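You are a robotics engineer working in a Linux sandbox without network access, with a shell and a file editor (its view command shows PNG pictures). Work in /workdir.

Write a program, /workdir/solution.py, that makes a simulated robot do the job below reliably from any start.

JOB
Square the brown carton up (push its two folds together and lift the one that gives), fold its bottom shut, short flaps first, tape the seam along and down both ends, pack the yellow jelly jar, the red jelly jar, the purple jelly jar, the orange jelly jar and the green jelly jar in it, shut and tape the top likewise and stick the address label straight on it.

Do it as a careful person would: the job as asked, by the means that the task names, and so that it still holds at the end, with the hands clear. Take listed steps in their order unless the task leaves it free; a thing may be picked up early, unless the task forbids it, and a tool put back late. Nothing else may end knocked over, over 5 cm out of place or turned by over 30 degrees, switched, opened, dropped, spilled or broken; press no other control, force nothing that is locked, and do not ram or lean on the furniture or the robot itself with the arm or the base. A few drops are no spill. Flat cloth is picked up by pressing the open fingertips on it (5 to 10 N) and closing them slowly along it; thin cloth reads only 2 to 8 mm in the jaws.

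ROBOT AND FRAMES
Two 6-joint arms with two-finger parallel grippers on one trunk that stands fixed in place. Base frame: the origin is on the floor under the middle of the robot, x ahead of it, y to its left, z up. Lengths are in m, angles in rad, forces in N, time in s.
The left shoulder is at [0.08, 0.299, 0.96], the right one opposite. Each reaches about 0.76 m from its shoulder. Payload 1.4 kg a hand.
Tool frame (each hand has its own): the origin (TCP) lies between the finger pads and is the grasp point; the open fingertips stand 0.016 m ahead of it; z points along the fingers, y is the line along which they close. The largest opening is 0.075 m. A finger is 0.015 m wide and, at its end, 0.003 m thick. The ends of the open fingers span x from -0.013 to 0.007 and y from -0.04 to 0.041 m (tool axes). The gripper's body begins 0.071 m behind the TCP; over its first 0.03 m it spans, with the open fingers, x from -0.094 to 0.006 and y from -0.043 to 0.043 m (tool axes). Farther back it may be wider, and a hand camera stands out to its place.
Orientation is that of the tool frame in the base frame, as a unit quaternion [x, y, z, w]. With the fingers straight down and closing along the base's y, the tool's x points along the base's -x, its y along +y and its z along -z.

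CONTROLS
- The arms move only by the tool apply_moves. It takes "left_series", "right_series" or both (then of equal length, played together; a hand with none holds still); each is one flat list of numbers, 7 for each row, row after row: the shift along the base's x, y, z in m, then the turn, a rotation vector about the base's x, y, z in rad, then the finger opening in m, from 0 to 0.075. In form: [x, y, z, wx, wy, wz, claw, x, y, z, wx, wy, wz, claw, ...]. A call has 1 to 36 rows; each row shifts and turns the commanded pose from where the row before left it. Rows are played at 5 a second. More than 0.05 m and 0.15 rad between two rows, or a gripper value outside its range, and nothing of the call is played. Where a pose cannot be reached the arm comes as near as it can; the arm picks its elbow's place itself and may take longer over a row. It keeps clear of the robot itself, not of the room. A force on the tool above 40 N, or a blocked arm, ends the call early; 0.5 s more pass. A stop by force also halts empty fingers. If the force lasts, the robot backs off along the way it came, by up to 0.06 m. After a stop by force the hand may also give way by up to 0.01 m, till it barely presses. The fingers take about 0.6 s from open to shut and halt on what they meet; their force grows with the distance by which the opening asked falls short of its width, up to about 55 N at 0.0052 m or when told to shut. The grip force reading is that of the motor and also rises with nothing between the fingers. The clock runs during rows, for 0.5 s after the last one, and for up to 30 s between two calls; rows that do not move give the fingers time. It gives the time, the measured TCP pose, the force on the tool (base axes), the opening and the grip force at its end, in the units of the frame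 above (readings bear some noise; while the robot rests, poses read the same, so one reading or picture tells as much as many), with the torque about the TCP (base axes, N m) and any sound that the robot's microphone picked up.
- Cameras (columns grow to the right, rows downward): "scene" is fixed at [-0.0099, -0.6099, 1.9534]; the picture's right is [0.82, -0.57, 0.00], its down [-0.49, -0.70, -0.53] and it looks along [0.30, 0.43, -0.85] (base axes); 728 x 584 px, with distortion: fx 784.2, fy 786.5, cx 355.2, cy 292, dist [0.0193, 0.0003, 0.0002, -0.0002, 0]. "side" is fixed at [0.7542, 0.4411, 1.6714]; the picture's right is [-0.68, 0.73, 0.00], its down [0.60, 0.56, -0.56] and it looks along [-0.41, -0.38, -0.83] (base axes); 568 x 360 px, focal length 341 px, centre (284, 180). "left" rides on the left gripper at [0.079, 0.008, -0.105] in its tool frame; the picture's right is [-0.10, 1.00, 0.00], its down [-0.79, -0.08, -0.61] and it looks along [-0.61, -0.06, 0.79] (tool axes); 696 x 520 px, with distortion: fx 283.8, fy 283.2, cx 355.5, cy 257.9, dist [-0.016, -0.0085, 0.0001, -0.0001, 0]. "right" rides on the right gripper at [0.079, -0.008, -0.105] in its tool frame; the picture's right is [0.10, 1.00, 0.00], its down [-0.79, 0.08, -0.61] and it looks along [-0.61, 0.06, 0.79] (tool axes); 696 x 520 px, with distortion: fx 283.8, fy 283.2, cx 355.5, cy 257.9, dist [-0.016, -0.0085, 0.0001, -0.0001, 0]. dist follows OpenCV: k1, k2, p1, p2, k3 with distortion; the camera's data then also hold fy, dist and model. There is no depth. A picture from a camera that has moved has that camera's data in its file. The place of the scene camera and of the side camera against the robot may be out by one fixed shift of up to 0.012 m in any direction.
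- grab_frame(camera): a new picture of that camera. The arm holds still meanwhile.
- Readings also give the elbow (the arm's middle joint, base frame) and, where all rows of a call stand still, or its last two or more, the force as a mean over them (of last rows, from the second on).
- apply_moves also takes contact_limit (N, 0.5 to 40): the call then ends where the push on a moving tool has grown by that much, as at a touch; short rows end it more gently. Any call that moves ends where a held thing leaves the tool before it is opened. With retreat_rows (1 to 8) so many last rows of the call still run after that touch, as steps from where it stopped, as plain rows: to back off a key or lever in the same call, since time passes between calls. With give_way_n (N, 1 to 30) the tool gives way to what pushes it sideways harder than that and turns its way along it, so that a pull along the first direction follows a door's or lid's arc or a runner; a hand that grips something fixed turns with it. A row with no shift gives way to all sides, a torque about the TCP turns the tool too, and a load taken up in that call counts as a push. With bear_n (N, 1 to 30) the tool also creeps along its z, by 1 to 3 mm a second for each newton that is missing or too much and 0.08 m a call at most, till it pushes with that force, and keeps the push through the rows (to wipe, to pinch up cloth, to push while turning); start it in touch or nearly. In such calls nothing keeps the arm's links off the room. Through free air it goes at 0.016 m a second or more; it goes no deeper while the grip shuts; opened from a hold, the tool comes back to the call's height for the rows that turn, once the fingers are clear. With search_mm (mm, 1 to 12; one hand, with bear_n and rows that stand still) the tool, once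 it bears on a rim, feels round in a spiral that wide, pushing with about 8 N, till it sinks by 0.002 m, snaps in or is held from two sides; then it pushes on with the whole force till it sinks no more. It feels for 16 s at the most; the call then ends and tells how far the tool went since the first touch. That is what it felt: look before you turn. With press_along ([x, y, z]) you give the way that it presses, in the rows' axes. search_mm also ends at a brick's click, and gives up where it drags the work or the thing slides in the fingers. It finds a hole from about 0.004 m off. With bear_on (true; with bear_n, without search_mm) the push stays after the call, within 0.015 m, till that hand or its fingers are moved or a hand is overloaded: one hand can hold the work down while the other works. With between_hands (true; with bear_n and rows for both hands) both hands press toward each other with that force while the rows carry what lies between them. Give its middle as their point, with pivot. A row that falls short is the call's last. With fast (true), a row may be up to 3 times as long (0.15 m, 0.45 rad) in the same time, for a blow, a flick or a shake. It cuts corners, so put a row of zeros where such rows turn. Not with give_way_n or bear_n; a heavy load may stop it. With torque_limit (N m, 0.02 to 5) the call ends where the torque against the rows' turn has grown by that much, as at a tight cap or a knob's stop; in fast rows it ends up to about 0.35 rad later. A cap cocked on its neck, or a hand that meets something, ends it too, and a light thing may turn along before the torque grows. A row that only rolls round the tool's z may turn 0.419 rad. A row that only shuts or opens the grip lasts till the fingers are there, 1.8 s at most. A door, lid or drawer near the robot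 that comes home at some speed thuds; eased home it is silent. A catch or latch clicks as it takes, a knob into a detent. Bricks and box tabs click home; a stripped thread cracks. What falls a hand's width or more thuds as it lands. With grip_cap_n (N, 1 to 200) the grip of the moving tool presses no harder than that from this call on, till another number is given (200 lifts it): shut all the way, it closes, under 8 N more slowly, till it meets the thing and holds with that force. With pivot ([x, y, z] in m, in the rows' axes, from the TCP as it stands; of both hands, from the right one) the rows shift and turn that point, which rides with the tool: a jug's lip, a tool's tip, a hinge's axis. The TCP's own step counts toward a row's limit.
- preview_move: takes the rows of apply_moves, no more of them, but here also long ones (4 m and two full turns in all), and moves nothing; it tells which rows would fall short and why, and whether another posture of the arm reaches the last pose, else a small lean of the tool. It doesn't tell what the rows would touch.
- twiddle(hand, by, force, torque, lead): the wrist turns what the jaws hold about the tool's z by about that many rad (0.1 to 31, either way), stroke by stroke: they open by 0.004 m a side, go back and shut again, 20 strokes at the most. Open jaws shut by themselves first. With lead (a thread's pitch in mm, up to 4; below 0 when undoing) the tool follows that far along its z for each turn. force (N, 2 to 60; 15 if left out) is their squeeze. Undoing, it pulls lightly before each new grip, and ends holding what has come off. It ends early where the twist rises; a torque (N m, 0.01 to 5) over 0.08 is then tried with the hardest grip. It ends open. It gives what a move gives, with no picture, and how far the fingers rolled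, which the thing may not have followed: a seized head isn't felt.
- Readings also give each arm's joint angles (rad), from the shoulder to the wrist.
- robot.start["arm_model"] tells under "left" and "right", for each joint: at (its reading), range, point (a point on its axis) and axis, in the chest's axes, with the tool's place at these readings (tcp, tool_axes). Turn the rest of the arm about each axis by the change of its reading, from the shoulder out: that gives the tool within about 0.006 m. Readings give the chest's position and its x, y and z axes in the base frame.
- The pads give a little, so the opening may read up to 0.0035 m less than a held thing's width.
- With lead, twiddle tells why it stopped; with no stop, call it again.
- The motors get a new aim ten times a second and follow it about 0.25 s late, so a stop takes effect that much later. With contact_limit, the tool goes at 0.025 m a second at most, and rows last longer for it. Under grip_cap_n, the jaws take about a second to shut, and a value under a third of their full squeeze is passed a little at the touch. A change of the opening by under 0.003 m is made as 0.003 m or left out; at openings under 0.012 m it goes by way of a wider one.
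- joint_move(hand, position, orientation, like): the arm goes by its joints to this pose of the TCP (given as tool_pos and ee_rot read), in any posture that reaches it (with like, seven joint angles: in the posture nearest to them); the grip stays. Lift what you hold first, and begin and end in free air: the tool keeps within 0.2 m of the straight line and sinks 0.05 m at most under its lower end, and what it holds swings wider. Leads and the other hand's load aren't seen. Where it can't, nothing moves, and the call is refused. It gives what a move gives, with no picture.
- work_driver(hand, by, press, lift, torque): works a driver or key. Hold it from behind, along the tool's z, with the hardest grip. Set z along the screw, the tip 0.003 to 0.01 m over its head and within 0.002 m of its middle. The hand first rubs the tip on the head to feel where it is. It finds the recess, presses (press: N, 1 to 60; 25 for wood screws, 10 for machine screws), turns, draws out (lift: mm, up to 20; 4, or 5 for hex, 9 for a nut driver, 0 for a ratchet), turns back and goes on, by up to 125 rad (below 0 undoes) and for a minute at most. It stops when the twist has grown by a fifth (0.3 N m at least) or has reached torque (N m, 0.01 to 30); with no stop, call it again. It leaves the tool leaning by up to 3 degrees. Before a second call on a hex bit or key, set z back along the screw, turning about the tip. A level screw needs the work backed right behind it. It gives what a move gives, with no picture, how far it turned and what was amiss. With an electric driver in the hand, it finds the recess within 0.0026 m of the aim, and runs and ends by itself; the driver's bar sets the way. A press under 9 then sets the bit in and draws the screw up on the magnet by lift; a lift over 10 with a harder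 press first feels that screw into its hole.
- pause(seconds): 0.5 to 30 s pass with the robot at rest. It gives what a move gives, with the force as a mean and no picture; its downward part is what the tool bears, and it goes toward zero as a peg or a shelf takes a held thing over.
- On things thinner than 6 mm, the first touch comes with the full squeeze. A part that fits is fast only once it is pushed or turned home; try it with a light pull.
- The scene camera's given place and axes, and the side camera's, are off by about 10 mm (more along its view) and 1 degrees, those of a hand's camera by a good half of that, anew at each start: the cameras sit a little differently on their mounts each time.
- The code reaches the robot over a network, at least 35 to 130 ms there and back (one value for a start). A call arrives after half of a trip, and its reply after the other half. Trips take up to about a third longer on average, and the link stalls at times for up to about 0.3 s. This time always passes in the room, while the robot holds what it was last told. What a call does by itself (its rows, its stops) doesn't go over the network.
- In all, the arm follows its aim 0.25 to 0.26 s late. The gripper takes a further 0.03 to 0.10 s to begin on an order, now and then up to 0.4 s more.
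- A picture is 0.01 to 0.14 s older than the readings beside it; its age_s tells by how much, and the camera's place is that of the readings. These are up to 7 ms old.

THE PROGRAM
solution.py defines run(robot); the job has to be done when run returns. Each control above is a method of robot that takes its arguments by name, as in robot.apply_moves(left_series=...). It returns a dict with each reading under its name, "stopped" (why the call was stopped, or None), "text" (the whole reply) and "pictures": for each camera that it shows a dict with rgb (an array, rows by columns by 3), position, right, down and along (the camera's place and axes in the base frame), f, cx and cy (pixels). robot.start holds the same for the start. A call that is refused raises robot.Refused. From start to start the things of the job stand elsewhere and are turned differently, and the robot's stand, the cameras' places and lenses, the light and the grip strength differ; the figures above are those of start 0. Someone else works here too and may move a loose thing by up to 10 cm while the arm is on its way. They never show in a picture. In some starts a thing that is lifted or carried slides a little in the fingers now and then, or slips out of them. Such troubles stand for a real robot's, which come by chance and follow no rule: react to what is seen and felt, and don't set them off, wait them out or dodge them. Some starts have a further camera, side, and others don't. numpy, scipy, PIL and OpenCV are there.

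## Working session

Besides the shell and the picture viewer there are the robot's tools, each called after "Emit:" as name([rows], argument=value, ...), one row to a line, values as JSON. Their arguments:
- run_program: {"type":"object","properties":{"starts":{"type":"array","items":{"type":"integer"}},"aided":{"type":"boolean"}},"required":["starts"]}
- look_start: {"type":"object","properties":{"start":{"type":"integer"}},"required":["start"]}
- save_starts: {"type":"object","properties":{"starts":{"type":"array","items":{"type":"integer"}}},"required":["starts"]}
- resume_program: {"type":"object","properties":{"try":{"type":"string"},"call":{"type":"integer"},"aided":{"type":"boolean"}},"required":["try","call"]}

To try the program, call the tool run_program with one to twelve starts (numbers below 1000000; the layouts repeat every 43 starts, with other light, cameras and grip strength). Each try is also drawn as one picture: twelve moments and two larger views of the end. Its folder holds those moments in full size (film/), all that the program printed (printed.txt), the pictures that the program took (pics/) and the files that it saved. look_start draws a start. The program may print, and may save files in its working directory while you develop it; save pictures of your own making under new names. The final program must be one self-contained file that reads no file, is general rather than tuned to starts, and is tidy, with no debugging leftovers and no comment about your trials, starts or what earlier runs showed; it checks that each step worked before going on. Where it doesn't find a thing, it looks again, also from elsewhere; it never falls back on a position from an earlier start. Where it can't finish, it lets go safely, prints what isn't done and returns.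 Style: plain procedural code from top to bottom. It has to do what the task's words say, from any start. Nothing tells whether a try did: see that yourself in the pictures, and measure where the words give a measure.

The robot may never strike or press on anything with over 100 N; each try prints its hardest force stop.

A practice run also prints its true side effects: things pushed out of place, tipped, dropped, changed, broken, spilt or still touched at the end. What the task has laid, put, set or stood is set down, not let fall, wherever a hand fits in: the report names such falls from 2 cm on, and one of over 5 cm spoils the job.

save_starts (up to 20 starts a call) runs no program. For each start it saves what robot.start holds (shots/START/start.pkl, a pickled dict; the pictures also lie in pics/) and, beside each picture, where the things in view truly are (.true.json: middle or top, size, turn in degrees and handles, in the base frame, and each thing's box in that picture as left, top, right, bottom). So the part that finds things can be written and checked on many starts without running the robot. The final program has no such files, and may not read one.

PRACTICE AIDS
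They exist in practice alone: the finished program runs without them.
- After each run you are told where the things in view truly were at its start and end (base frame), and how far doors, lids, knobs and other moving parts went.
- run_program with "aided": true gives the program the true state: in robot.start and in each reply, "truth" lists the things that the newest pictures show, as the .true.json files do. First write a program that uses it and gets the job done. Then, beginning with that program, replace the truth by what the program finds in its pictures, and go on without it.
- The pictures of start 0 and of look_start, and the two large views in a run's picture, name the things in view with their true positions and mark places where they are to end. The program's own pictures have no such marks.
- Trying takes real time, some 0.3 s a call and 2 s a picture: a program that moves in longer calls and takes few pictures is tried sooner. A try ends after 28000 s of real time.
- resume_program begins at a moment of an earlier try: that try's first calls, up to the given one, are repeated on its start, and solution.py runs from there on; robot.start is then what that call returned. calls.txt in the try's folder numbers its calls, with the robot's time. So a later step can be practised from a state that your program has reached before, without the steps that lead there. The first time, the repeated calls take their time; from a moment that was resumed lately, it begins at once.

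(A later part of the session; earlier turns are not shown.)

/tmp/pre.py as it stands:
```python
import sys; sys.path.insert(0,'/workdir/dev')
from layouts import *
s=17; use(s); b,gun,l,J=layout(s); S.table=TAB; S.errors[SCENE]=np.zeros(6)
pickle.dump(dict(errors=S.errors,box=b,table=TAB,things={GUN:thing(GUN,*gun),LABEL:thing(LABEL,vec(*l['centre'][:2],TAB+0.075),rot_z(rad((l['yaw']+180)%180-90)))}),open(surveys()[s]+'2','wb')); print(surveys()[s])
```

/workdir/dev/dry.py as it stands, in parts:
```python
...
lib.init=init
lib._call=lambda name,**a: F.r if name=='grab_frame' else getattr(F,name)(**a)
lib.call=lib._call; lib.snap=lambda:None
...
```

```bash
cd /workdir && cat src/f_find.py src/g_plan.py src/h_look.py
```

```text
# ---------------------------------------------------------------- finding the things

TABLE_LOW, TABLE_HIGH = (0.2, -0.8), (0.8, 0.72)
# hue, its tolerance, least and most saturation, least and most brightness
COLOURS = {"yellow": (48, 9, 0.5, 1.2, 0.35, 1.2), "red": (-2, 15, 0.3, 1.2, 0.15, 1.2), "purple": (-62, 48, 0.15, 1.2, 0.08, 0.75),
           "orange": (25, 8, 0.48, 1.2, 0.4, 1.2), "green": (95, 30, 0.2, 1.2, 0.15, 1.2), "brown": (37, 20, 0.14, 0.65, 0.3, 1.2),
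           "white": (0, 400, -1, 0.17, 0.55, 1.2), "dark": (0, 400, -1, 1.2, -1, 0.42)}


def colour_map(view, name):
    hue, tolerance, pale, vivid, dim, bright = COLOURS[name]
    h, s, v = cv2.split(cv2.cvtColor(view["smooth"] / 255, cv2.COLOR_RGB2HSV))
    margins = [(tolerance - abs((h - hue + 180) % 360 - 180)) / 4, (s - pale) / 0.1, (vivid - s) / 0.1, (v - dim) / 0.1, (bright - v) / 0.1]
    return np.clip(0.5 + np.min(margins, axis=0), 0, 1)


def colour_layer(views, points, name):
    """How many of the views that show each point give it that colour, as a share."""
    total, count = 0, 0.3
    for view in views:
        pixels, shown = project(view, points)
        total, count = total + shown * sample(colour_map(view, name), pixels), count + shown
    return total / count


def weighted(points, total):
    return np.column_stack([points[:, :2], np.full(len(points), total / len(points))])


def patch(x0, x1, y0, y1):
    return grid((x0 + 0.001, y0 + 0.001), (x1, y1), 0, 0.002).reshape(-1, 3)


def ring(x, y, inner, outer):
    points = patch(-outer, outer, -outer, outer)
    distance = np.linalg.norm(points, axis=1)
    return points[(distance >= inner) & (distance <= outer)] + (x, y, 0)


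def window(near, z):
    return grid(*((TABLE_LOW, TABLE_HIGH) if near is None else (near[:2] - 0.3, near[:2] + 0.3)), z, 0.002)


# The tape gun's frame: origin in the roller's middle, x away from the handle, y toward the roll, z along the roller.
# A jar's origin is in its foot; the label's is in its middle, with x toward the feeder's back.
GUN, LABEL, JARS = "tape gun", "address label", ("yellow", "red", "purple", "orange", "green")
ROLL, HANDLE = vec(-0.104, 0.056, 0), (vec(-0.227, 0.025, 0), np.eye(3), vec(0.063, 0.009, 0.0145))
JAR_RADIUS, JAR_HEIGHT, LABEL_HALF = 0.025, 0.065, vec(0.057, 0.038, 0)


def kind(height, edges, boxes, layer, patterns, yaws, spread, nudges=()):
    """How a thing lies on the table, its edges and body, and the colours that it shows from above at the layer's height."""
    return SimpleNamespace(height=height, edges=edges, boxes=boxes, layer=layer, patterns=patterns, yaws=yaws, spread=spread, nudges=nudges)


FEEDER_RIM = np.vstack([patch(-0.025, 0.075, 0.042, 0.056), patch(-0.025, 0.075, -0.056, -0.042), patch(0.062, 0.078, -0.042, 0.042)])
KINDS = {name: kind(0, [circle(EZ * JAR_HEIGHT, 0.0234), circle(EZ * 0.0525, 0.0234)], drum(EZ * JAR_HEIGHT / 2, 0.024, JAR_HEIGHT / 2), 0.062,
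                    {name: [weighted(ring(0, 0, 0, 0.023), 1), weighted(ring(0, 0, 0.028, 0.038), -0.7)]}, [0], (0.005, 0.005, 0.001, 0.01))
         for name in JARS}
KINDS[GUN] = kind(0.029, [circle(ROLL + s * 0.025 * EZ, r, n) for s in (-1, 1) for r, n in ((0.053, 36), (0.0366, 24))]
                  + [circle(s * 0.025 * EZ, 0.011, 12) for s in (-1, 1)] + [box_edges([HANDLE], 3)],
                  [HANDLE] + drum(ROLL, 0.053, 0.025) + drum(0 * EZ, 0.011, 0.025), 0.05,
                  {"red": [weighted(ring(*ROLL[:2], 0, 0.034), 0.5), weighted(ring(*ROLL[:2], 0.04, 0.05), -0.4),
                           weighted(patch(-0.28, -0.17, 0.015, 0.033), 0.5), weighted(patch(-0.28, -0.17, -0.01, 0.002), -0.2),
                           weighted(patch(-0.28, -0.17, 0.046, 0.058), -0.2)]}, np.arange(-60, 61, 2), (0.01, 0.01, 0.002, 3),
                  [(ROLL - rot_z(rad(a)) @ ROLL, a) for a in (-8, -4, 4, 8)])
KINDS[LABEL] = kind(0.075, [box_edges([(0 * EZ, np.eye(3), LABEL_HALF)])], [(vec(0.026, 0, -0.039), np.eye(3), vec(0.059, 0.06, 0.036))], 0.075,
                    {"white": [weighted(patch(-0.055, 0.055, -0.036, 0.036), 0.6), weighted(FEEDER_RIM, -0.3)], "dark": [weighted(FEEDER_RIM, 0.4)]},
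                    np.arange(-70, 71, 2), (0.01, 0.01, 0.002, 3), [(0.006 * d, 0) for d in (EX, -EX, EY, -EY)])


def thing(name, p, R):
    return SimpleNamespace(p=p, R=R, boxes=boxes_at(p, R, KINDS[name].boxes))


def thing_outline(name, p, R):
    points, ways, boxes = outline_at(p, R, KINDS[name].edges, KINDS[name].boxes)
    return points, ways, boxes + (S.box.boxes if S.box and S.box.skew > 10 else [])


def find_thing(views, name, near=None):
    """The thing where it stands on the table, or None."""
    sort = KINDS[name]
    points = window(near, S.table + sort.layer)
    layers = [colour_layer(views, points, colour) for colour in sort.patterns]
    others = [box for other, known in S.things.items() if other != name and near is None for box in known.boxes]
    vacant = gaps(np.dstack([points[..., :2], points[..., 2] * 0 + S.table + 0.03, points[..., 2] * 0]), others) > 0.008
    pattern = [np.vstack(rows) for rows in sort.patterns.values()]
    peaks = best_matches([layer * vacant * (points[..., 0] < BACK + 0.05) for layer in layers], points, pattern, sort.yaws, 5)

    def fit(p, yaw, rough):
        x, score = fit_edges(views, lambda v: thing_outline(name, v[:3], rot_z(rad(v[3]))), [*p[:2], S.table + sort.height, yaw], sort.spread)
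        return score + 0.5 * min(rough - 0.4, 0), x[:3], x[3], rough

    _, p, yaw, rough = best = max((fit(peak[:2], *peak[2:]) for peak in peaks), key=lambda f: f[0])
    score, p, yaw, _ = max([best] + [fit(p + rot_z(rad(yaw)) @ by, yaw + a, rough) for by, a in sort.nudges], key=lambda f: f[0])
    note(name, round(score, 2), round(rough, 2))
    return thing(name, p, rot_z(rad(yaw))) if score > 0.45 else None


def carton_outline(box):
    return *box_edges(box.boxes), box.boxes


def numbers(box):
    return vec(*box.middle[:2], box.table, box.yaw, box.skew, *box.flaps)


def remade(box, x):
    return carton(*x[:5], x[5:], box.stance, box.under)


def fit_carton(views, box, spread):
    x, score = fit_edges(views, lambda v: carton_outline(remade(box, v)), numbers(box), spread)
    return remade(box, x), score


def find_flat_carton(views, table, table_spread):
    edges, _, boxes = carton_outline(carton(0, 0, 0, 0, 2, [0] * 4, LYING, 0))
    lines = edges[~hidden(edges, EZ, boxes)]
    pattern = [np.vstack([weighted(lines, 1), weighted(np.vstack([lines + 0.009 * c for c in CORNERS[::2]]), -1)]),
               weighted(patch(-0.185, 0.185, -0.125, 0.125), 0.6)]
    points = window(None, table + 0.009)
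    top = consensus(views, points, [v["smooth"] for v in views])
    slope = np.linalg.norm([ndimage.gaussian_filter(top, (0.8, 0.8, 0), order=o) for o in ((1, 0, 0), (0, 1, 0))], axis=(0, 3))
    layers = [ndimage.gaussian_filter(slope ** 2 / (slope ** 2 + 4), 0.8), colour_layer(views, points, "brown")]
    fits = [fit_carton(views, carton(x, y, table, yaw, 2, [0] * 4, LYING, 0), [0.01, 0.01, table_spread, 2] + [0.1] * 5)
            for x, y, yaw, _ in best_matches(layers, points, pattern, np.arange(-150, -29, 1.5), 3)]
    box, score = max(fits, key=lambda fit: fit[1])
    note("flat", round(score, 2))
    return box if score > 0.45 else None


def place_scene_camera(view):
    """Learns the fixed camera's errors from the edges of the things that the hands' cameras have found."""
    parts = [carton_outline(S.box)] + [thing_outline(name, t.p, t.R) for name, t in S.things.items()]
    points, ways, boxes = np.vstack([p[0] for p in parts]), np.vstack([p[1] for p in parts]), [b for p in parts for b in p[2]]
    shown = ~hidden(points, view["place"], boxes)
    points, ways, middle = points[shown] - view["place"], ways[shown], S.box.middle - view["place"]

    def seen_as(x):
        """x: the camera's shift, then its turn beyond that which keeps it on the carton."""
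        Q = turn(x[3:] - np.cross(middle, x[:3]) / (middle @ middle))
        return view["place"] + (points - x[:3]) @ Q, ways @ Q, [], Q

    trials = [np.r_[0, 0, 0, view["axes"] @ (a, b, 0)] for a in np.arange(-0.04, 0.041, 0.005) for b in np.arange(-0.04, 0.041, 0.005)]
    trials.sort(key=lambda x: -agreement([view], seen_as(x)[:3], 3))
    x, score = max((fit_edges([view], lambda v: seen_as(v)[:3], x, [0.02] * 6, (5, 4, 3, 3, 2, 2, 1.5, 1.2)) for x in trials[:6]), key=lambda fit: fit[1])
    S.errors[SCENE] = np.r_[x[:3], rotvec(seen_as(x)[3])]
    note("scene", round(score, 2), S.errors[SCENE])


def shrunk(view, by):
    smooth, free = (cv2.resize(a.astype(np.float32), None, fx=1 / by, fy=1 / by, interpolation=cv2.INTER_AREA) for a in (view["smooth"], view["free"]))
    return dict(view, smooth=smooth, free=free > 0.99, f=view["f"] / by, fy=view.get("fy", view["f"]) / by,
                cx=(view["cx"] + 0.5) / by - 0.5, cy=(view["cy"] + 0.5) / by - 0.5)


def follow_carton(views, box, place, yaw, skew, flaps):
    """The carton that the pictures show near the expected one, given how far each of its measures may be off."""
    spread = vec(place, place, 0.0015, yaw, skew, *np.broadcast_to(flaps, 4)) + 1e-4
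    rough = [shrunk(v, 3) if v["hand"] in HANDS else v for v in views]

    def worth(x, pictures, tolerance):
        return agreement(pictures, carton_outline(remade(box, x)), tolerance) - 0.002 * (((x - numbers(box)) / spread) ** 2).sum()

    def fit(x, pictures, scales):
        return fit_edges(pictures, lambda v: carton_outline(remade(box, v)), x, np.minimum(spread, [0.01, 0.01, 1, 3, 4, 5, 5, 5, 5]), scales)[0]

    def with_best_flaps(x, pictures):
        for k in 5 + np.flatnonzero(spread[5:] > 2):
            trials = [np.r_[x[:k], a, x[k + 1:]] for a in numbers(box)[k] + np.arange(-2.5 * spread[k], 2.5 * spread[k], 3) if a < 96]
            x = max([x] + trials, key=lambda t: worth(t, pictures, 1.5))
        return x

    starts = numbers(box) + spread * np.random.default_rng(0).normal(size=(int(20 + 6000 * place), 9)) * vec(1, 1, 0, 1, 1, 0, 0, 0, 0)
    starts = sorted([numbers(box), *starts], key=lambda x: -worth(x, rough, 4))[:8]
    starts = sorted((fit(x, rough, (4, 3, 2, 1.5)) for x in starts), key=lambda x: -worth(x, rough, 1.5))[:3]
    fits = [fit(fit(with_best_flaps(x, rough), rough, (2, 1.5)), views, (3, 2, 1.5, 1.2)) for x in starts]
    x = max(fits, key=lambda t: worth(t, views, 1.5))
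    return remade(box, x), agreement(views, carton_outline(remade(box, x)))


# ---------------------------------------------------------------- choosing poses

def frame(middle, axes):
    return SimpleNamespace(middle=middle, axes=axes)


def on(base, tip, R, claw=0.0, push=(0, 0, 0)):
    """A waypoint in a frame such as the carton's: the fingertips' place, the hand's axes, its opening and its push."""
    R = base.axes @ R
    return base.middle + base.axes @ tip - R @ TIP, R, claw, np.r_[base.axes @ push, 0, 0, 0]


def tip_in(base, hand):
    p, R = where(hand)
    return (p + R @ TIP - base.middle) @ base.axes


def backed(waypoint, by):
    p, R, claw, _ = waypoint
    return p - by * R[:, 2], R, claw, NO_PUSH


def thing_boxes(*but):
    return [box for name, known in S.things.items() if name not in but for box in known.boxes]


def spare(hand, waypoints, boxes=(), others=balls()):
    """How well the arm fits at these poses: 1 is amply, below 0 not at all."""
    least = min(min(reserve(hand, *w[:2]) for w in waypoints) / 0.12, 1)
    if least < 0:
        return least - 10
    group = np.array([pose_balls(hand, w) for w in waypoints])
    room = gaps(group, [*boxes, *ROBOT_BOXES, slab(S.table - 0.005), slab(S.table + 0.3, BACK + 0.03)], others)
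    return min(least, (room / np.minimum(0.4 * group[..., 3], 0.01)).min())


def choose(options, worth, enough=0.8):
    """The first option that is good enough, or else the best one, with its worth."""
    best = (None, -np.inf)
    for option in options:
        value = worth(option)
        if value > best[1]:
            best = (option, value)
        if value >= enough:
            break
    return best


# ---------------------------------------------------------------- looking

CAMERAS, USUAL_TABLE = (LEFT, RIGHT, SCENE), 0.735


def rest_pose(hand):
    """Out of the way, with the camera on the working place."""
    return vec(0.28, 0.28 * SIDE[hand], S.table + 0.27), pointing(-45 * SIDE[hand], 22), WIDE, NO_PUSH


def rest(*hands):
    for hand in hands:
        travel(hand, rest_pose(hand))


def look_around():
    """Pictures from many sides, taken with the hands that hold nothing."""
    views = []
    for hand in (h for h in HANDS if S.aim[h][2] > 0 or not S.load[h][0]):
        for entry in SURVEY[1:7]:
            if spare(hand, [survey_pose(hand, *entry)], carton_boxes(), other_arm(hand)) >= 1:
                travel(hand, survey_pose(hand, *entry))
                views.append(look(hand))
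        rest(hand)
    return views + [look(SCENE)]


def survey():
    views = calibrate()
    S.table = USUAL_TABLE
    for _ in range(2):
        S.box = S.box or find_flat_carton(views, S.table, 0.01)
        S.table = S.box.table if S.box else S.table
        for name in (GUN, LABEL, *JARS):
            found = S.things.get(name) or find_thing(views, name)
            if found:
                S.things[name] = found
        missing = [name for name in (GUN, LABEL, *JARS) if name not in S.things] + ["carton"] * (not S.box)
        if not missing:
            break
        views += [v for v in look_around() if v["hand"] in HANDS]
    else:
        raise Trouble("not found: " + ", ".join(missing))
    rest(*HANDS)
    place_scene_camera(look(SCENE))


def see_carton(place=0.008, yaw=3, skew=0, flaps=0, cameras=CAMERAS):
    """Brings what is known of the carton up to date."""
    box, score = follow_carton([look(c) for c in cameras], S.box, place, yaw, skew, flaps)
    if score < 0.45:
        box, score = follow_carton([look(c) for c in CAMERAS], S.box, 0.05, 15, 2 * skew, 2 * np.asarray(flaps))
    if score < 0.45:
        raise Trouble("the carton is not to be seen")
    S.box = box


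def expect(**changes):
    """Notes what a step should have done to the carton."""
    box = S.box
    S.box = carton(**{**dict(x=box.middle[0], y=box.middle[1], table=box.table, yaw=box.yaw, skew=box.skew, flaps=box.flaps,
                             stance=box.stance, under=box.under), **changes})
```

```bash
cd /workdir && cat src/i_open.py src/j_close.py
```

```text
# ---------------------------------------------------------------- squaring the carton up
# The lying carton's level frame: origin on the table at the near end of the right wall's lower crease, x into the carton, y to the left.

LIP, PIN, PUSHER, FOLD_ARC, OVERBEND, SPRUNG_BACK = -FLAP, 0.09, -0.0635, 0.145, 110, 43


def ground(box):
    axes = rot_z(rad(box.yaw + 90))
    return frame(vec(*box.boxes[6][0][:2], box.table) - axes @ vec(WALL / 2, HALF_LENGTH, 0), axes)


def lying(floor, skew):
    middle = floor.middle + floor.axes[:, 1] * (HALF_LENGTH - HALF_WIDTH * np.cos(rad(skew)))
    return carton(*middle[:2], floor.middle[2], np.degrees(rotvec(floor.axes)[2]) - 90, skew, [0] * 4, LYING, 0)


def pin_pose(floor, tilt, inside, z, push=(0, 0, 0)):
    return on(floor, (LIP + inside, PIN, z), pointing(0, tilt, -90), 0.0, push)


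def fold_pose(floor, R, angle, push=(0, 0, 0), off=0.0):
    a = rad(angle)
    return on(floor, (PUSHER, -0.011 - off - FOLD_ARC * np.cos(a), max(0.007, FOLD_ARC * np.sin(a) - 0.003)), R, 0.0, push)


def opening_hands(floor):
    """The left hand's tilt and the right hand's axes for opening the carton there, and how well all of it fits."""
    boxes = thing_boxes()
    edges = np.vstack([box_edges(lying(floor, skew).boxes)[0] for skew in (2, 90, OVERBEND)])
    free = gaps(np.c_[edges, np.zeros(len(edges))], boxes).min() / 0.01
    if free < 0.3:
        return None, None, free - 20
    tilt, left = choose((36, 44), lambda t: spare(LEFT, [pin_pose(floor, t, 0, 0.004)], boxes))
    pinning = pose_balls(LEFT, pin_pose(floor, tilt, 0, 0.004))
    R, right = choose([pointing(h, t, -90) for h, t in ((95, 40), (105, 36), (115, 36), (80, 36), (100, 28))], lambda R: min(
        spare(RIGHT, [fold_pose(floor, R, 0, off=0.02), fold_pose(floor, R, 0), fold_pose(floor, R, 60)], boxes, pinning),
        spare(RIGHT, [fold_pose(floor, R, OVERBEND)], boxes, pinning - (0, 0, 0, 0.012))))
    return tilt, R, min(free, left, right, flap_grip(lying(floor, SPRUNG_BACK))[1])


def sliding_hands(floor, z, press):
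    return {h: on(floor, (-0.02, y, z), pointing(-25 * SIDE[h], 18, -60 * SIDE[h]), 0.0, (0, 0, -press)) for h, y in ((LEFT, 0.16), (RIGHT, -0.08))}


def slide_carton():
    """Slides the flat carton under two fingertips to the nearest place where there is room to open it."""
    start, edge = ground(S.box), min(0.335, box_edges(S.box.boxes, 3)[0][:, 0].min())
    middle, boxes = S.box.middle * (1, 1, 0), thing_boxes()

    def moved(x, y, yaw, share=1.0):
        Q = rot_z(rad(share * yaw))
        return frame(middle + share * vec(x, y, 0) + Q @ (start.middle - middle), Q @ start.axes)

    def worth(by):
        if min((moved(*by).middle + moved(*by).axes @ (LIP, y, 0))[0] for y in (PIN, -0.15)) < edge:
            return -30
        edges = np.vstack([box_edges(lying(moved(*by, share), 2).boxes)[0] for share in (0.3, 0.6)])
        if any(by) and gaps(np.c_[edges, np.zeros(len(edges))], boxes).min() < 0.003:
            return -30
        return opening_hands(moved(*by))[2] + 0.3 * (not any(by))

    options = [(x, y, yaw) for x in np.arange(-6, 4) * 0.02 for y in np.arange(-4, 10) * 0.02 for yaw in range(-40, 41, 10)]
    by, value = choose(sorted(options, key=lambda o: np.hypot(o[0], o[1]) + abs(o[2]) * 0.002), worth)
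    note("slide", by, round(value, 2))
    if not any(by):
        return False
    for hand, goal in sliding_hands(start, 0.04, 0).items():
        travel(hand, goal)
    steps = [sliding_hands(start, 0.011, 0), *[sliding_hands(moved(*by, share), 0.011, 5) for share in (0, 0.3, 0.6, 1, 1)],
             sliding_hands(moved(*by), 0.011, 0), sliding_hands(moved(*by), 0.06, 0)]
    move_both({h: [step[h] for step in steps] for h in HANDS}, speed=0.06)
    S.box = lying(moved(*by), 2)
    see_carton(0.012, 4)
    return True


def pin_lip(floor, tilt):
    """Sets the left fingertips on the strip of the lower layer that stands out from under the upper one; tells if they are on it."""
    move(LEFT, pin_pose(floor, tilt, 0.02, 0.022), pin_pose(floor, tilt, 0.02, 0.012, (0, 0, -4)), speed=0.04)
    top = tip_in(floor, LEFT)[2]
    move(LEFT, pin_pose(floor, tilt, 0.02, top + 0.01), pin_pose(floor, tilt, -0.008, top + 0.01), pin_pose(floor, tilt, -0.008, top - 0.004), speed=0.06)
    settle(LEFT, within=0.001)
    move(LEFT, pin_pose(floor, tilt, 0.006, top - 0.004), pin_pose(floor, tilt, 0.007, top - 0.008, (1, 0, -4)), speed=0.02)
    note("lip", top * 1000, tip_in(floor, LEFT) * 1000)
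    return 0.005 < top - tip_in(floor, LEFT)[2] < 0.0092


def open_carton():
    """Holds the lower layer down and pushes the right fold up and over, so that the creases keep the carton open."""
    floor = ground(S.box)
    tilt, R, _ = opening_hands(floor)
    travel(LEFT, pin_pose(floor, tilt, -0.01, 0.045))
    travel(RIGHT, backed(fold_pose(floor, R, 0, off=0.015), 0.05))
    see_carton(0.004, 1)
    S.table, moved, floor = S.box.table, np.linalg.norm(ground(S.box).middle - floor.middle), ground(S.box)
    if moved < 0.015 and pin_lip(floor, tilt):
        floor.middle += 0.005 * floor.axes[:, 0]
        move_both({RIGHT: [fold_pose(floor, R, 0, off=0.015)], LEFT: [pose(LEFT, push=floor.axes @ (3, 0, -20))]}, speed=0.08)
        settle(RIGHT)
        move(RIGHT, fold_pose(floor, R, 0), speed=0.03)
        move_both({RIGHT: [fold_pose(floor, R, 0, (0, 8, -1))], LEFT: [pose(LEFT, push=floor.axes @ (3, -4, -20))]})
        move(RIGHT, *[fold_pose(floor, R, a, (0, 8, 0)) for a in (6, 12, 20, 30, 40)], speed=0.04)
        note("fold", tip_in(floor, RIGHT) * 1000, force(RIGHT), tsum())
        move(RIGHT, *[fold_pose(floor, R, a, (0, f, 0)) for a, f in ((50, 7), (65, 5), (80, 5), (95, 5), (OVERBEND, 5))], speed=0.08)
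        note("fold", tip_in(floor, RIGHT) * 1000, force(RIGHT), tsum())
        move(RIGHT, *[fold_pose(floor, R, a, (0, f, 0)) for a, f in ((100, 2), (85, 0), (70, 0), (50, 0))], fold_pose(floor, R, 45, off=0.05), speed=0.1)
    move(LEFT, pose(LEFT, push=NO_PUSH), pin_pose(floor, tilt, -0.02, 0.025), pin_pose(floor, tilt, -0.04, 0.06), speed=0.06)
    rest(LEFT)
    views = [look(camera) for camera in CAMERAS]
    S.box, _ = max((follow_carton(views, lying(floor, skew), 0.01, 3, spread, 2) for skew, spread in ((SPRUNG_BACK, 8), (2, 0))), key=lambda fit: fit[1])


def flap_pose(base, skew, u, tilt, droop=0, claw=0.05):
    """The right hand on the long flap at +w, its jaws turned out of the flap's plane by droop."""
    place = vec(HALF_WIDTH * np.cos(rad(skew)) + u, HALF_WIDTH * np.sin(rad(skew)) + CARD / 2, FLAP - 0.017)
    return base.middle + base.axes @ place, base.axes @ rot_x(-rad(droop)) @ pointing(180, tilt), claw, NO_PUSH


def flap_grip(box):
    """The grip on the lying carton's upper flap as (place along it, tilt, droop), and how well it fits."""
    def worth(grip):
        goal = flap_pose(box, box.skew, *grip)
        return spare(RIGHT, [goal, backed(goal, 0.05)], thing_boxes())

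    return choose([(0.025, tilt, droop) for droop in (12, 20, 30) for tilt in (40, 30, 50)], worth)


def body(box):
    return box.middle - box.axes[:, 2] * WALL / 2


def aloft(box, over, yaw, pitch, gap):
    """The carton's frame, tipped by pitch from standing, with its body over a place and its lowest corner by gap above the table."""
    corners = (np.vstack([m + (CORNERS * half) @ A.T for m, A, half in box.boxes]) - box.middle) @ box.axes
    axes = rot_z(rad(yaw)) @ rot_x(rad(pitch))
    return frame(vec(*(over + axes[:, 2] * WALL / 2)[:2], S.table + gap - (corners @ axes[2]).min()), axes)


def holds(hand, least, most):
    return least < opening(hand) < most and S.reply[hand + "_gripper_force"] > 10


def stand_up(place, yaw):
    """Takes the lying carton by its upper flap, swings it under the hand and sets it down on its far end; the hand keeps hold."""
    grip, _ = flap_grip(S.box)
    travel(RIGHT, backed(flap_pose(S.box, S.box.skew, *grip), 0.05))
    see_carton(0.004, 1, 2, 2, (RIGHT, SCENE))
    box, (u, tilt, droop) = S.box, grip
    move(RIGHT, flap_pose(box, box.skew, *grip), speed=0.08)
    shift(RIGHT, 0.008 * EZ, speed=0.02, claw=0.0)
    shift(RIGHT, 0.012 * EZ, speed=0.03)
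    note("flap", opening(RIGHT), S.reply["right_gripper_force"])
    goal = vec(*place, 0) + rot_z(rad(yaw)) @ (HALF_WIDTH * vec(-np.cos(rad(box.skew)), 1 - np.sin(rad(box.skew)), 0))
    steps = [aloft(box, body(box) + share * (goal - body(box)), box.yaw + share * (yaw - box.yaw), pitch * (90 - droop), gap)
             for share, pitch, gap in ((0, 1, 0.003), (0.1, 0.85, 0.03), (0.4, 0.55, 0.035), (0.8, 0.2, 0.035), (1, 0, 0.03), (1, 0, 0.012), (1, 0, -0.001))]
    path = [flap_pose(step, box.skew, u, tilt, claw=0.0) for step in steps]
    move(RIGHT, *path[:-1], speed=0.1)
    settle(RIGHT)
    move(RIGHT, path[-1], speed=0.03)
    expect(x=goal[0], y=goal[1], yaw=yaw, stance=STANDING)
    see_carton(0.008, 3, 4, 4)


# ---------------------------------------------------------------- folding the flaps shut

LEFT_FLAP, RIGHT_FLAP, NEAR_FLAP, FAR_FLAP = range(4)
ACROSS_FLAT, ACROSS_WIDE, ENDWISE = pointing(90, 25, 90), pointing(90, 25), pointing(180, 55)
STRADDLE, ROOF_FORCE = -0.028, 16


def at(u, w, z, R, claw=0.0, push=(0, 0, 0)):
    return on(S.box, (u, w, z), R, claw, push)


def on_flap(flap, angle, r, along, R, press, off=0.006, claw=0.0):
    """Fingertips on the outside of a flap that stands at this angle, r from its crease; of open jaws, the outer one."""
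    out, a = (-EX, EX, -EY, EY)[flap], rad(angle)
    crease = out * HALF_LENGTH - CARD * EZ + along * EY if flap < NEAR_FLAP else out * HALF_WIDTH + along * EX
    face, lies = out * np.cos(a) + EZ * np.sin(a), EZ * np.cos(a) - out * np.sin(a)
    return at(*crease + r * lies + off * face - out * claw / 2, R, claw, -press * face)


def set_flap(flap, angle):
    expect(flaps=np.where(np.arange(4) == flap, angle, S.box.flaps))


def square_up():
    """While the right hand holds the far wall, the left one pushes the left flap round till the corners are square."""
    def pusher(skew, off, press):
        a = rad(skew)
        out = vec(-np.sin(a), np.cos(a), 0)
        return at(*vec(-HALF_LENGTH - 0.06 * np.cos(a), HALF_WIDTH - 0.06 * np.sin(a), 0.05) + off * out, ACROSS_FLAT, 0.0, -press * out)

    skew = S.box.skew
    middle = S.box.middle + S.box.axes @ (HALF_WIDTH * vec(np.cos(rad(skew)), np.sin(rad(skew)) - 1, 0))
    standing = S.box
    expect(x=middle[0], y=middle[1], skew=90)
    squared, first, S.box = S.box, pusher(skew, 0.04, 0), standing
    travel(LEFT, first)
    S.box = squared
    move(LEFT, pusher(skew + 5, 0.008, 1), pusher((skew + 90) / 2 + 5, 0.008, 3), pusher(90, 0.008, 4), speed=0.05)


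def fold_left_flap():
    move(LEFT, *[on_flap(LEFT_FLAP, a, 0.055, 0.018, ACROSS_FLAT, 3) for a in range(15, 91, 15)], speed=0.05)
    move(LEFT, at(-0.07, 0.015, 0.012, ACROSS_FLAT, push=(0, 0, -1)), at(-0.085, 0, 0.008, pointing(90, 25, 45), push=(0, 0, -2)),
         at(-0.092, 0, 0.004, ACROSS_WIDE, push=(0, 0, -3)), at(-0.092, 0, -0.003, ACROSS_WIDE, push=(0, 0, -8)), speed=0.04)
    set_flap(LEFT_FLAP, 85)


def let_go_of_flap():
    move(RIGHT, *[pose(RIGHT, claw=0.03)] * 3)
    shift(RIGHT, 0.012 * EZ - 0.05 * S.aim[RIGHT][1][:, 2], speed=0.08)


def fold_right_flap():
    """Folds it by its end, then takes a new hold near its crease, where the left hand will not be."""
    travel(RIGHT, on_flap(RIGHT_FLAP, S.box.flaps[RIGHT_FLAP], 0.062, 0, ENDWISE, 0, 0.03))
    move(RIGHT, *[on_flap(RIGHT_FLAP, a, r, 0, ENDWISE, 3) for a, r in ((0, 0.062), (15, 0.062), (30, 0.06), (45, 0.06), (60, 0.06), (85, 0.048), (100, 0.045))
                  if a >= S.box.flaps[RIGHT_FLAP] - 5], speed=0.05)
    move(RIGHT, on_flap(RIGHT_FLAP, 55, 0.04, 0, ENDWISE, 0, 0.015), on_flap(RIGHT_FLAP, 55, 0.028, 0, ENDWISE, 0, 0.012),
         on_flap(RIGHT_FLAP, 80, 0.028, 0, ENDWISE, 4), on_flap(RIGHT_FLAP, 100, 0.028, 0, ENDWISE, 7), speed=0.04)
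    set_flap(RIGHT_FLAP, 90)


def hold_short_flaps():
    """The left hand takes over both short flaps, one under each finger."""
    move(LEFT, on_flap(LEFT_FLAP, 50, 0.04, 0, ACROSS_WIDE, 0, 0.02), at(-0.085, -0.015, 0.06, ACROSS_WIDE), speed=0.06)
    move(LEFT, on_flap(LEFT_FLAP, 45, 0.068, STRADDLE, ACROSS_WIDE, 0, 0.02, WIDE), speed=0.05)
    move(LEFT, *[on_flap(LEFT_FLAP, a, 0.069, STRADDLE, ACROSS_WIDE, f, claw=WIDE) for a, f in ((55, 1), (70, 2), (80, 2), (90, 2))],
         at(0, STRADDLE, -0.005, ACROSS_WIDE, WIDE, (0, 0, -4)), speed=0.04)
    move(RIGHT, at(0.1, 0, 0.02, ENDWISE), at(0.15, 0.02, 0.06, ENDWISE, 0.04), speed=0.07)
    set_flap(LEFT_FLAP, 90)


def bend_far_flap():
    """The right hand takes the far flap by its end and turns it over the short ones."""
    R = pointing(180, 70)
    goal = at(*vec(0.088, 0.077, 0.052) + R @ TIP, R, 0.04)
    move(RIGHT, backed(goal, 0.06), goal, speed=0.08)
    move(RIGHT, *[pose(RIGHT, claw=0.0)] * 3)
    note("far flap", opening(RIGHT), S.reply["right_gripper_force"])
    (p, R), crease, u = where(RIGHT), S.box.middle + HALF_WIDTH * S.box.axes[:, 1], S.box.axes[:, 0]
    move(RIGHT, *[(crease + turn(u * a) @ (p - crease), turn(u * a) @ R, 0.0, np.r_[-2 * EZ, u * (0.35 - 0.1 * np.sin(a))]) for a in rad([15, 30, 45])],
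         speed=0.04)
    set_flap(FAR_FLAP, 45)


def bend_near_flap(u):
    """The left hand pushes the near flap in with its near finger, while the right hand holds the carton against it."""
    def near_finger(angle, off, tilt, press, up=0.0):
        p, R, claw, push = on_flap(NEAR_FLAP, angle, 0.058, u, pointing(90, tilt, -90), press, off, WIDE)
        return p + EZ * (up + WIDE / 2 * np.sin(rad(tilt))), R, claw, push

    move(LEFT, at(0, STRADDLE, 0.01, ACROSS_WIDE, WIDE), at(0, STRADDLE - 0.02, 0.05, ACROSS_WIDE, WIDE), at(0, STRADDLE - 0.04, 0.1, ACROSS_WIDE, WIDE), speed=0.06)
    move(LEFT, near_finger(0, 0.02, 22, 0, 0.047), near_finger(0, 0.02, 22, 0), speed=0.1)
    settle(LEFT)
    hold, paths = S.aim[RIGHT], {LEFT: [], RIGHT: []}
    for angle, press, tilt in ((0, 1, 20), (10, 4, 18), (20, 5.5, 16), (30, 6, 14), (40, 6, 12), (48, 6, 10)):
        p, R, _, push = step = near_finger(angle, 0.004, tilt, press)
        level, lever = push[:3] * (1, 1, 0), (p - hold[0]) * (1, 1, 0)
        paths[LEFT].append(step)
        paths[RIGHT].append((*hold[:3], hold[3] - np.r_[level, np.cross(lever, level)]))
    move_both(paths, speed=0.04)


def press_roof(u, tilt):
    """The left hand presses both long flaps down, shutting its jaws as their edges come together."""
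    claw = WIDE
    for z in (0.035, 0.025, 0.015, 0.005, 0.004):
        height = tip_in(S.box, LEFT)[2]
        claw = min(claw, 2 * (HALF_WIDTH - np.sqrt(max(0.05 ** 2 - (height - 0.004) ** 2, 0))))
        move(LEFT, at(u, 0, z, pointing(90, tilt + 60 * z, -90), claw, (0, 0, -ROOF_FORCE + 60 * z)), speed=0.04)
    note("roof", tip_in(S.box, LEFT) * 1000)
    expect(flaps=[90] * 4)


def close_flaps():
    """Short flaps first, then the long ones; the left hand ends holding them down near the left end."""
    if S.box.skew < 85:
        square_up()
    else:
        travel(LEFT, on_flap(LEFT_FLAP, S.box.flaps[LEFT_FLAP], 0.055, 0.018, ACROSS_FLAT, 0, 0.03))
    fold_left_flap()
    if S.aim[RIGHT][2] == 0:
        let_go_of_flap()
    see_carton(0.008, 3, 1, (8, 4, 3, 3))
    fold_right_flap()
    see_carton(0.005, 2, 0, (5, 5, 2, 2))
    hold_short_flaps()
    see_carton(0.005, 2, 0, (5, 5, 2, 2))
    bend_far_flap()
    bend_near_flap(-0.01)
    move_both({LEFT: [at(-0.01, 0, 0.042, pointing(90, 7, -90), WIDE, (0, 1.5, -12))], RIGHT: [pose(RIGHT, push=NO_PUSH)]}, speed=0.04)
    move(RIGHT, *[pose(RIGHT, claw=0.014)] * 2)
    shift(RIGHT, S.box.axes @ (0.05, 0, 0.012), speed=0.06)
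    press_roof(-0.01, 3)
    shift(RIGHT, S.box.axes @ (0.03, 0, 0.05))
    see_carton(0.006, 3, 0, (0, 0, 3, 3))
    move(LEFT, at(-0.01, 0, 0.03, pointing(90, 5, -90), 0.06, (0, 0, -6)), at(-0.01, 0, 0.065, pointing(90, 9, -90), WIDE),
         at(-0.065, 0, 0.065, pointing(90, 12, -90), WIDE), speed=0.06)
    settle(LEFT)
    move(LEFT, at(-0.065, 0, 0.042, pointing(90, 10, -90), WIDE, (0, 0, -12)), speed=0.04)
    press_roof(-0.065, 7)
    see_carton(0.005, 2, 0, (0, 0, 3, 3))
```

```bash
cd /workdir && sed -i "s/lib._call=lambda name,\*\*a: F.r if name=='grab_frame' else getattr(F,name)(\*\*a)/lib._call=lambda name,**a: getattr(F,name)(**a)/" dev/dry.py && ls cache; f=$(python3 /tmp/pre.py); time python3 dev/dry.py; rm ${f}2; cat logs.sh last.sh z.sh; cat dev/layouts.py dev/data.py
```

```text
00af5ecc.pkl
00af5ecc.pkl2
14d2981c.pkl
1ef1369d.pkl
28463ddb.pkl
33acd5aa.pkl
a3549db6.pkl
c70c52c1.pkl
flat.pk
end 0 124
travel.l[r0.05 ] square_up.l[r0.11 ] close_flaps.l[r0.13 ] press_roof.l[r0.13 ]
#!/bin/bash
# logs of all tries of the newest run (or run $1)
P=${1:-$(ls runs | sort -V | tail -1 | cut -d_ -f1)}
for R in $(ls -d /workdir/runs/${P}_* | sort -V); do echo "== $(basename $R)"; grep -v '^/' $R/log.txt | grep -E "${G:-.}" | cut -c1-${W:-200} | tail -${N:-40}; done
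#!/bin/bash
# usage: last.sh cols scale [crop] : prints the log of the newest run, montage of its pictures
R=$(ls -d /workdir/runs/* | sort -V | tail -1); echo $R; cat $R/log.txt | cut -c1-${W:-260} | tail -${N:-60}; rm -f /workdir/v/m.png
[ -n "$1" ] && python3 /workdir/dev/mont.py $3 $1 $2 $R/my/*.png
#!/bin/bash
# z.sh scale file:l,t,r,b ...   (files in newest run's my/, or run/file)
R=$(ls -d /workdir/runs/* | sort -V | tail -1); python3 - $R "$@" <<'P'
import sys,glob
from PIL import Image,ImageDraw
R=sys.argv[1]; sc=float(sys.argv[2]); ims=[]
for a in sys.argv[3:]:
    f,_,b=a.partition(':')
    fs=sorted(glob.glob('/workdir/runs/'+f.split('/')[0]+'*/my/'+f.split('/')[1]+'*.png') if '/' in f else glob.glob(R+'/my/'+f+'*.png'))
    for f in fs:
        im=Image.open(f)
        if b: im=im.crop(tuple(map(int,b.split(','))))
        im=im.resize((int(im.width*sc),int(im.height*sc)),Image.LANCZOS); ImageDraw.Draw(im).text((2,2),f.split('/')[-1],fill='yellow'); ims.append(im)
x=y=h=0; pos=[]
for im in ims:
    if x and x+im.width>1500: x=0; y+=h; h=0
    pos.append((x,y)); x+=im.width; h=max(h,im.height)
o=Image.new('RGB',(max(p[0]+i.width for p,i in zip(pos,ims)),y+h))
for p,im in zip(pos,ims): o.paste(im,p)
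o.save('/workdir/v/m.png')
P
import sys; sys.path.insert(0,'/workdir/dev')
from data import *
TAB=0.734
def layout(s):
    g=lambda n:tr(s,n)
    c=(g('brown carton') or g('brown carton inside'))[0]; b=carton(0,0,TAB,c['yaw'],2,[0]*4,LYING,0); o=vec(*c['centre'][:2])-b.boxes[6][0][:2]
    b=carton(*o,TAB,c['yaw'],2,[0]*4,LYING,0)
    t=g('red tape gun')[0]; G=rot_z(rad(t['yaw'])); gun=(vec(*t['centre'][:2],TAB+0.03)-G@vec(-0.131,0.04,0),G)
    l=g('address label')[0]; return b,gun,l,[vec(*j['centre'][:2],TAB) for j in g('jelly jar')]
if __name__=='__main__':
    ims=[]; k=260
    P=lambda p:(int((0.62-p[1])*k),int((0.78-p[0])*k))
    def rect(im,m,A,h,col):
        cv2.polylines(im,[cv2.convexHull(np.array([P(m+A@(c*h)) for c in CORNERS]))],True,col,1)
    names={}
    for s in range(43):
        im=np.full((int(0.56*k),int(1.24*k),3),255,np.uint8)
        try: b,gun,l,J=layout(s)
        except Exception as e: print(s,repr(e)); continue
        for bx in b.boxes: rect(im,*bx,(150,100,30))
        for bx in boxes_at(*gun,gun_shape(GUN_DIMS)[1]): rect(im,*bx,(255,0,0))
        for j in J: cv2.circle(im,P(j),6,(0,150,0),-1)
        for t in lay.things(s):
            n=t['name']
            if 'carton' in n or 'jar' in n or 'gun' in n or 'size' not in t: continue
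            names.setdefault(n,[]).append(t['size']); rect(im,vec(*(t.get('centre') or t['top'])),rot_z(rad(t['yaw'])),vec(*t['size'])/2,(0,0,255) if 'label' in n else (120,120,120))
        rect(im,vec(0.425,0.02,0),rot_z(rad(-126)),vec(0.11,0.075,0),(255,0,255))
        cv2.putText(im,str(s),(2,12),0,0.45,(0,0,0)); im[-1]=0; im[:,-1]=0; ims.append(im)
    pack(ims,1620); print({n:(len(v),np.max(v,0)) for n,v in names.items()})
import sys; sys.path.insert(0,'/workdir/dev'); sys.path.insert(0,'/workdir')
from ortho import *
import lay
def surveys():
    out={}
    for r in sorted(glob.glob('/workdir/runs/*_start*')):
        try: k=open(r+'/log.txt').readline().split()
        except: continue
        if len(k)==2 and len(k[1])==8 and os.path.exists(f'/workdir/cache/{k[1]}.pkl'): out[int(r.split('start')[1])]=f'/workdir/cache/{k[1]}.pkl'
    return out
def use(s):
    S.errors,S.doubt,S.points,S.views=pickle.load(open(surveys()[s],'rb')); return revive(S.views)

def overlay(v,outline,scale=1.0,margin=25,color=(0,255,0),crop=True):
    keep,px,nm,st=across_edges(v,outline,2)
    if len(keep)<3: return None
    lo=np.maximum(px.min(0)-margin,0).astype(int) if crop else np.zeros(2,int); hi=(px.max(0)+margin).astype(int) if crop else (9999,9999)
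    im=cv2.resize(v['rgb'][lo[1]:hi[1],lo[0]:hi[0]],None,fx=scale,fy=scale,interpolation=cv2.INTER_CUBIC)
    for p,n,s in zip((px-lo+0.5)*scale-0.5,nm,st.max(1)):
        t=n[::-1]*(1,-1)*3; cv2.line(im,tuple(((p-t)*16).astype(int)),tuple(((p+t)*16).astype(int)),color if s>5 else (255,0,255),1,cv2.LINE_AA,4)
    return im
def pack(ims,W=1500):
    x=y=h=0; pos=[]; ims=[i for i in ims if i is not None]
    for im in ims:
        if x and x+im.shape[1]>W: x=0; y+=h; h=0
        pos.append((x,y)); x+=im.shape[1]; h=max(h,im.shape[0])
    o=np.zeros((y+h,max(p[0]+i.shape[1] for p,i in zip(pos,ims)),3),np.uint8)
    for (x,y),im in zip(pos,ims): o[y:y+im.shape[0],x:x+im.shape[1]]=im if im.ndim==3 else im[...,None]
    Image.fromarray(o).save('/workdir/v/m.png')
def tr(s,name): return [t for t in lay.things(s) if t['name']==name]
real	0m3.874s
user	0m3.963s
sys	0m0.121s
```

Emit:
run_program(starts=[17,0], aided=true)

```text
start 17: the program ran to its end; ended at 166 s after 59 calls; force stops 0; side effects: pc carton left bottom is still touched; picture: runs/105_start17/film.png
truly, at the start (base frame, m): brown carton middle [0.445, 0.085, 0.742], turned -90.0 degrees; jelly jar middle [0.331, 0.439, 0.772], turned 65.0 degrees; brown carton inside top [0.4, 0.085, 0.818], turned -90.0 degrees; jelly jar middle [0.409, 0.342, 0.772], turned -115.0 degrees; jelly jar middle [0.426, 0.441, 0.772], turned -154.0 degrees; jelly jar middle [0.51, -0.43, 0.772], turned -110.0 degrees; jelly jar middle [0.369, -0.496, 0.772], turned 27.0 degrees; address label middle [0.54, 0.305, 0.815], turned -90.0 degrees; red tape gun middle [0.489, -0.303, 0.769], turned 5.0 degrees; parcel twine middle [0.61, -0.49, 0.778], turned -90.0 degrees; brown carton right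 bottom flap middle [0.36, -0.1, 0.744], turned to -0.0 degrees (shut 90.0, open 0.0); gift tag box middle [0.57, 0.535, 0.755], turned -82.0 degrees; brown carton right wall middle [0.445, -0.1, 0.744], turned to 2.0 degrees (shut 90.0, open 0.0); brown carton back bottom flap middle [0.356, -0.065, 0.751], turned to 0.0 degrees (shut 90.0, open 0.0); brown carton back wall middle [0.445, -0.065, 0.751], turned to 178.0 degrees (shut 90.0, open 0.0); label feeder middle [0.566, 0.305, 0.777], turned -90.0 degrees
truly, at the end (base frame, m): brown carton middle [0.369, 0.005, 0.866], turned -96.0 degrees; jelly jar middle [0.331, 0.439, 0.772], turned 65.0 degrees; brown carton inside top [0.445, -0.003, 0.911], turned -96.0 degrees; jelly jar middle [0.409, 0.342, 0.772], turned -115.0 degrees; jelly jar middle [0.426, 0.441, 0.772], turned -154.0 degrees; jelly jar middle [0.51, -0.43, 0.772], turned -110.0 degrees; jelly jar middle [0.369, -0.496, 0.772], turned 27.0 degrees; address label middle [0.54, 0.305, 0.815], turned -90.0 degrees; brown carton left wall middle [0.436, 0.062, 0.866], turned to 50.7 degrees (shut 90.0, open 0.0); brown carton left bottom flap middle [0.436, 0.061, 0.951], turned to 1.3 degrees (shut 90.0, open 0.0); brown carton right wall middle [0.411, -0.16, 0.866], turned to 50.7 degrees (shut 90.0, open 0.0); brown carton right bottom flap middle [0.411, -0.159, 0.951], turned to 1.3 degrees (shut 90.0, open 0.0); brown carton left top flap middle [0.437, 0.062, 0.782], turned to -0.5 degrees (shut 90.0, open 0.0); brown carton front bottom flap middle [0.368, 0.005, 0.955], turned to -1.4 degrees (shut 90.0, open 0.0); brown carton right top flap middle [0.411, -0.159, 0.782], turned to 0.6 degrees (shut 90.0, open 0.0); brown carton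 back wall middle [0.478, -0.102, 0.866], turned to 129.3 degrees (shut 90.0, open 0.0)
truly, parts that move: brown carton right bottom flap turns from 90 (shut) to 0 (open) degrees: -0 at the start, -1.6 to 1.4 on the way, 1.3 at the end; brown carton right wall turns from 90 (shut) to 0 (open) degrees: 2 at the start, 2 to 120.7 on the way, 50.7 at the end; brown carton back bottom flap turns from 90 (shut) to 0 (open) degrees: 0 at the start, -8.4 to 2.3 on the way, -0.1 at the end; brown carton back wall turns from 90 (shut) to 0 (open) degrees: 178 at the start, 59.3 to 178 on the way, 129.3 at the end; brown carton left bottom flap turns from 90 (shut) to 0 (open) degrees: 0 at the start, 0 to 9 on the way, 1.3 at the end; brown carton front bottom flap turns from 90 (shut) to 0 (open) degrees: 0 at the start, -1.7 to 1.8 on the way, -1.4 at the end; brown carton left wall turns from 90 (shut) to 0 (open) degrees: 2 at the start, 2 to 120.7 on the way, 50.7 at the end; brown carton left top flap turns from 90 (shut) to 0 (open) degrees: 0 at the start, -0.5 to 0 on the way, -0.5 at the end

start 0: the program ran to its end; ended at 232 s after 91 calls; force stops 0; side effects: none; picture: runs/105_start0/film.png
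truly, at the start (base frame, m): brown carton middle [0.471, 0.103, 0.742], turned -99.0 degrees; jelly jar middle [0.396, 0.29, 0.772], turned 55.0 degrees; brown carton inside top [0.427, 0.11, 0.818], turned -99.0 degrees; jelly jar middle [0.346, 0.448, 0.772], turned -96.0 degrees; jelly jar middle [0.46, 0.433, 0.772], turned 130.0 degrees; jelly jar middle [0.391, -0.45, 0.772], turned 171.0 degrees; jelly jar middle [0.492, -0.428, 0.772], turned 122.0 degrees; address label middle [0.542, 0.301, 0.815], turned -89.0 degrees; brown carton left bottom flap middle [0.393, 0.151, 0.748], turned to 0.0 degrees (shut 90.0, open 0.0); brown carton front bottom flap middle [0.383, 0.117, 0.742], turned to 0.0 degrees (shut 90.0, open 0.0); brown carton left wall middle [0.477, 0.138, 0.748], turned to 2.0 degrees (shut 90.0, open 0.0); label feeder middle [0.568, 0.302, 0.777], turned -89.0 degrees; red tape gun middle [0.499, -0.254, 0.769], turned 5.0 degrees; brown carton left top flap middle [0.561, 0.124, 0.748], turned to 0.0 degrees (shut 90.0, open 0.0); parcel twine middle [0.61, -0.44, 0.778], turned -90.0 degrees; brown carton front top flap middle [0.559, 0.089, 0.742], turned to 0.0 degrees (shut 90.0, open 0.0)
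truly, at the end (base frame, m): brown carton middle [0.499, 0.103, 0.742], turned -96.0 degrees; jelly jar middle [0.396, 0.29, 0.772], turned 55.0 degrees; brown carton inside top [0.454, 0.107, 0.818], turned -96.0 degrees; jelly jar middle [0.346, 0.448, 0.772], turned -96.0 degrees; jelly jar middle [0.46, 0.433, 0.772], turned 130.0 degrees; jelly jar middle [0.391, -0.45, 0.772], turned 171.0 degrees; jelly jar middle [0.492, -0.428, 0.772], turned 122.0 degrees; address label middle [0.542, 0.301, 0.815], turned -89.0 degrees; brown carton back wall middle [0.483, -0.046, 0.751], turned to 178.0 degrees (shut 90.0, open 0.0); brown carton right wall middle [0.48, -0.081, 0.744], turned to 2.0 degrees (shut 90.0, open 0.0); brown carton back bottom flap middle [0.395, -0.037, 0.751], turned to 0.2 degrees (shut 90.0, open 0.0); brown carton right bottom flap middle [0.395, -0.072, 0.744], turned to -0.1 degrees (shut 90.0, open 0.0); brown carton back top flap middle [0.572, -0.055, 0.751], turned to 0.0 degrees (shut 90.0, open 0.0); brown carton right top flap middle [0.564, -0.09, 0.744], turned to -0.0 degrees (shut 90.0, open 0.0); red tape gun middle [0.499, -0.254, 0.769], turned 5.0 degrees; brown carton front bottom flap middle [0.41, 0.112, 0.742], turned to 0.0 degrees (shut 90.0, open 0.0)
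truly, parts that move: brown carton left bottom flap turns from 90 (shut) to 0 (open) degrees: 0 at the start, 0 to 0.5 on the way, 0.4 at the end; brown carton front bottom flap turns from 90 (shut) to 0 (open) degrees: 0 at the start, -0.1 to 0 on the way, 0 at the end; brown carton left wall turns from 90 (shut) to 0 (open) degrees: 2 at the start, 2 to 2 on the way, 2 at the end; brown carton left top flap turns from 90 (shut) to 0 (open) degrees: 0 at the start, 0 to 0 on the way, 0 at the end; brown carton front top flap turns from 90 (shut) to 0 (open) degrees: 0 at the start, 0 to 0 on the way, 0 at the end; brown carton back bottom flap turns from 90 (shut) to 0 (open) degrees: 0 at the start, 0 to 0.5 on the way, 0.2 at the end; brown carton right bottom flap turns from 90 (shut) to 0 (open) degrees: -0 at the start, -0.1 to -0 on the way, -0.1 at the end; brown carton right wall turns from 90 (shut) to 0 (open) degrees: 2 at the start, 2 to 2 on the way, 2 at the end
```

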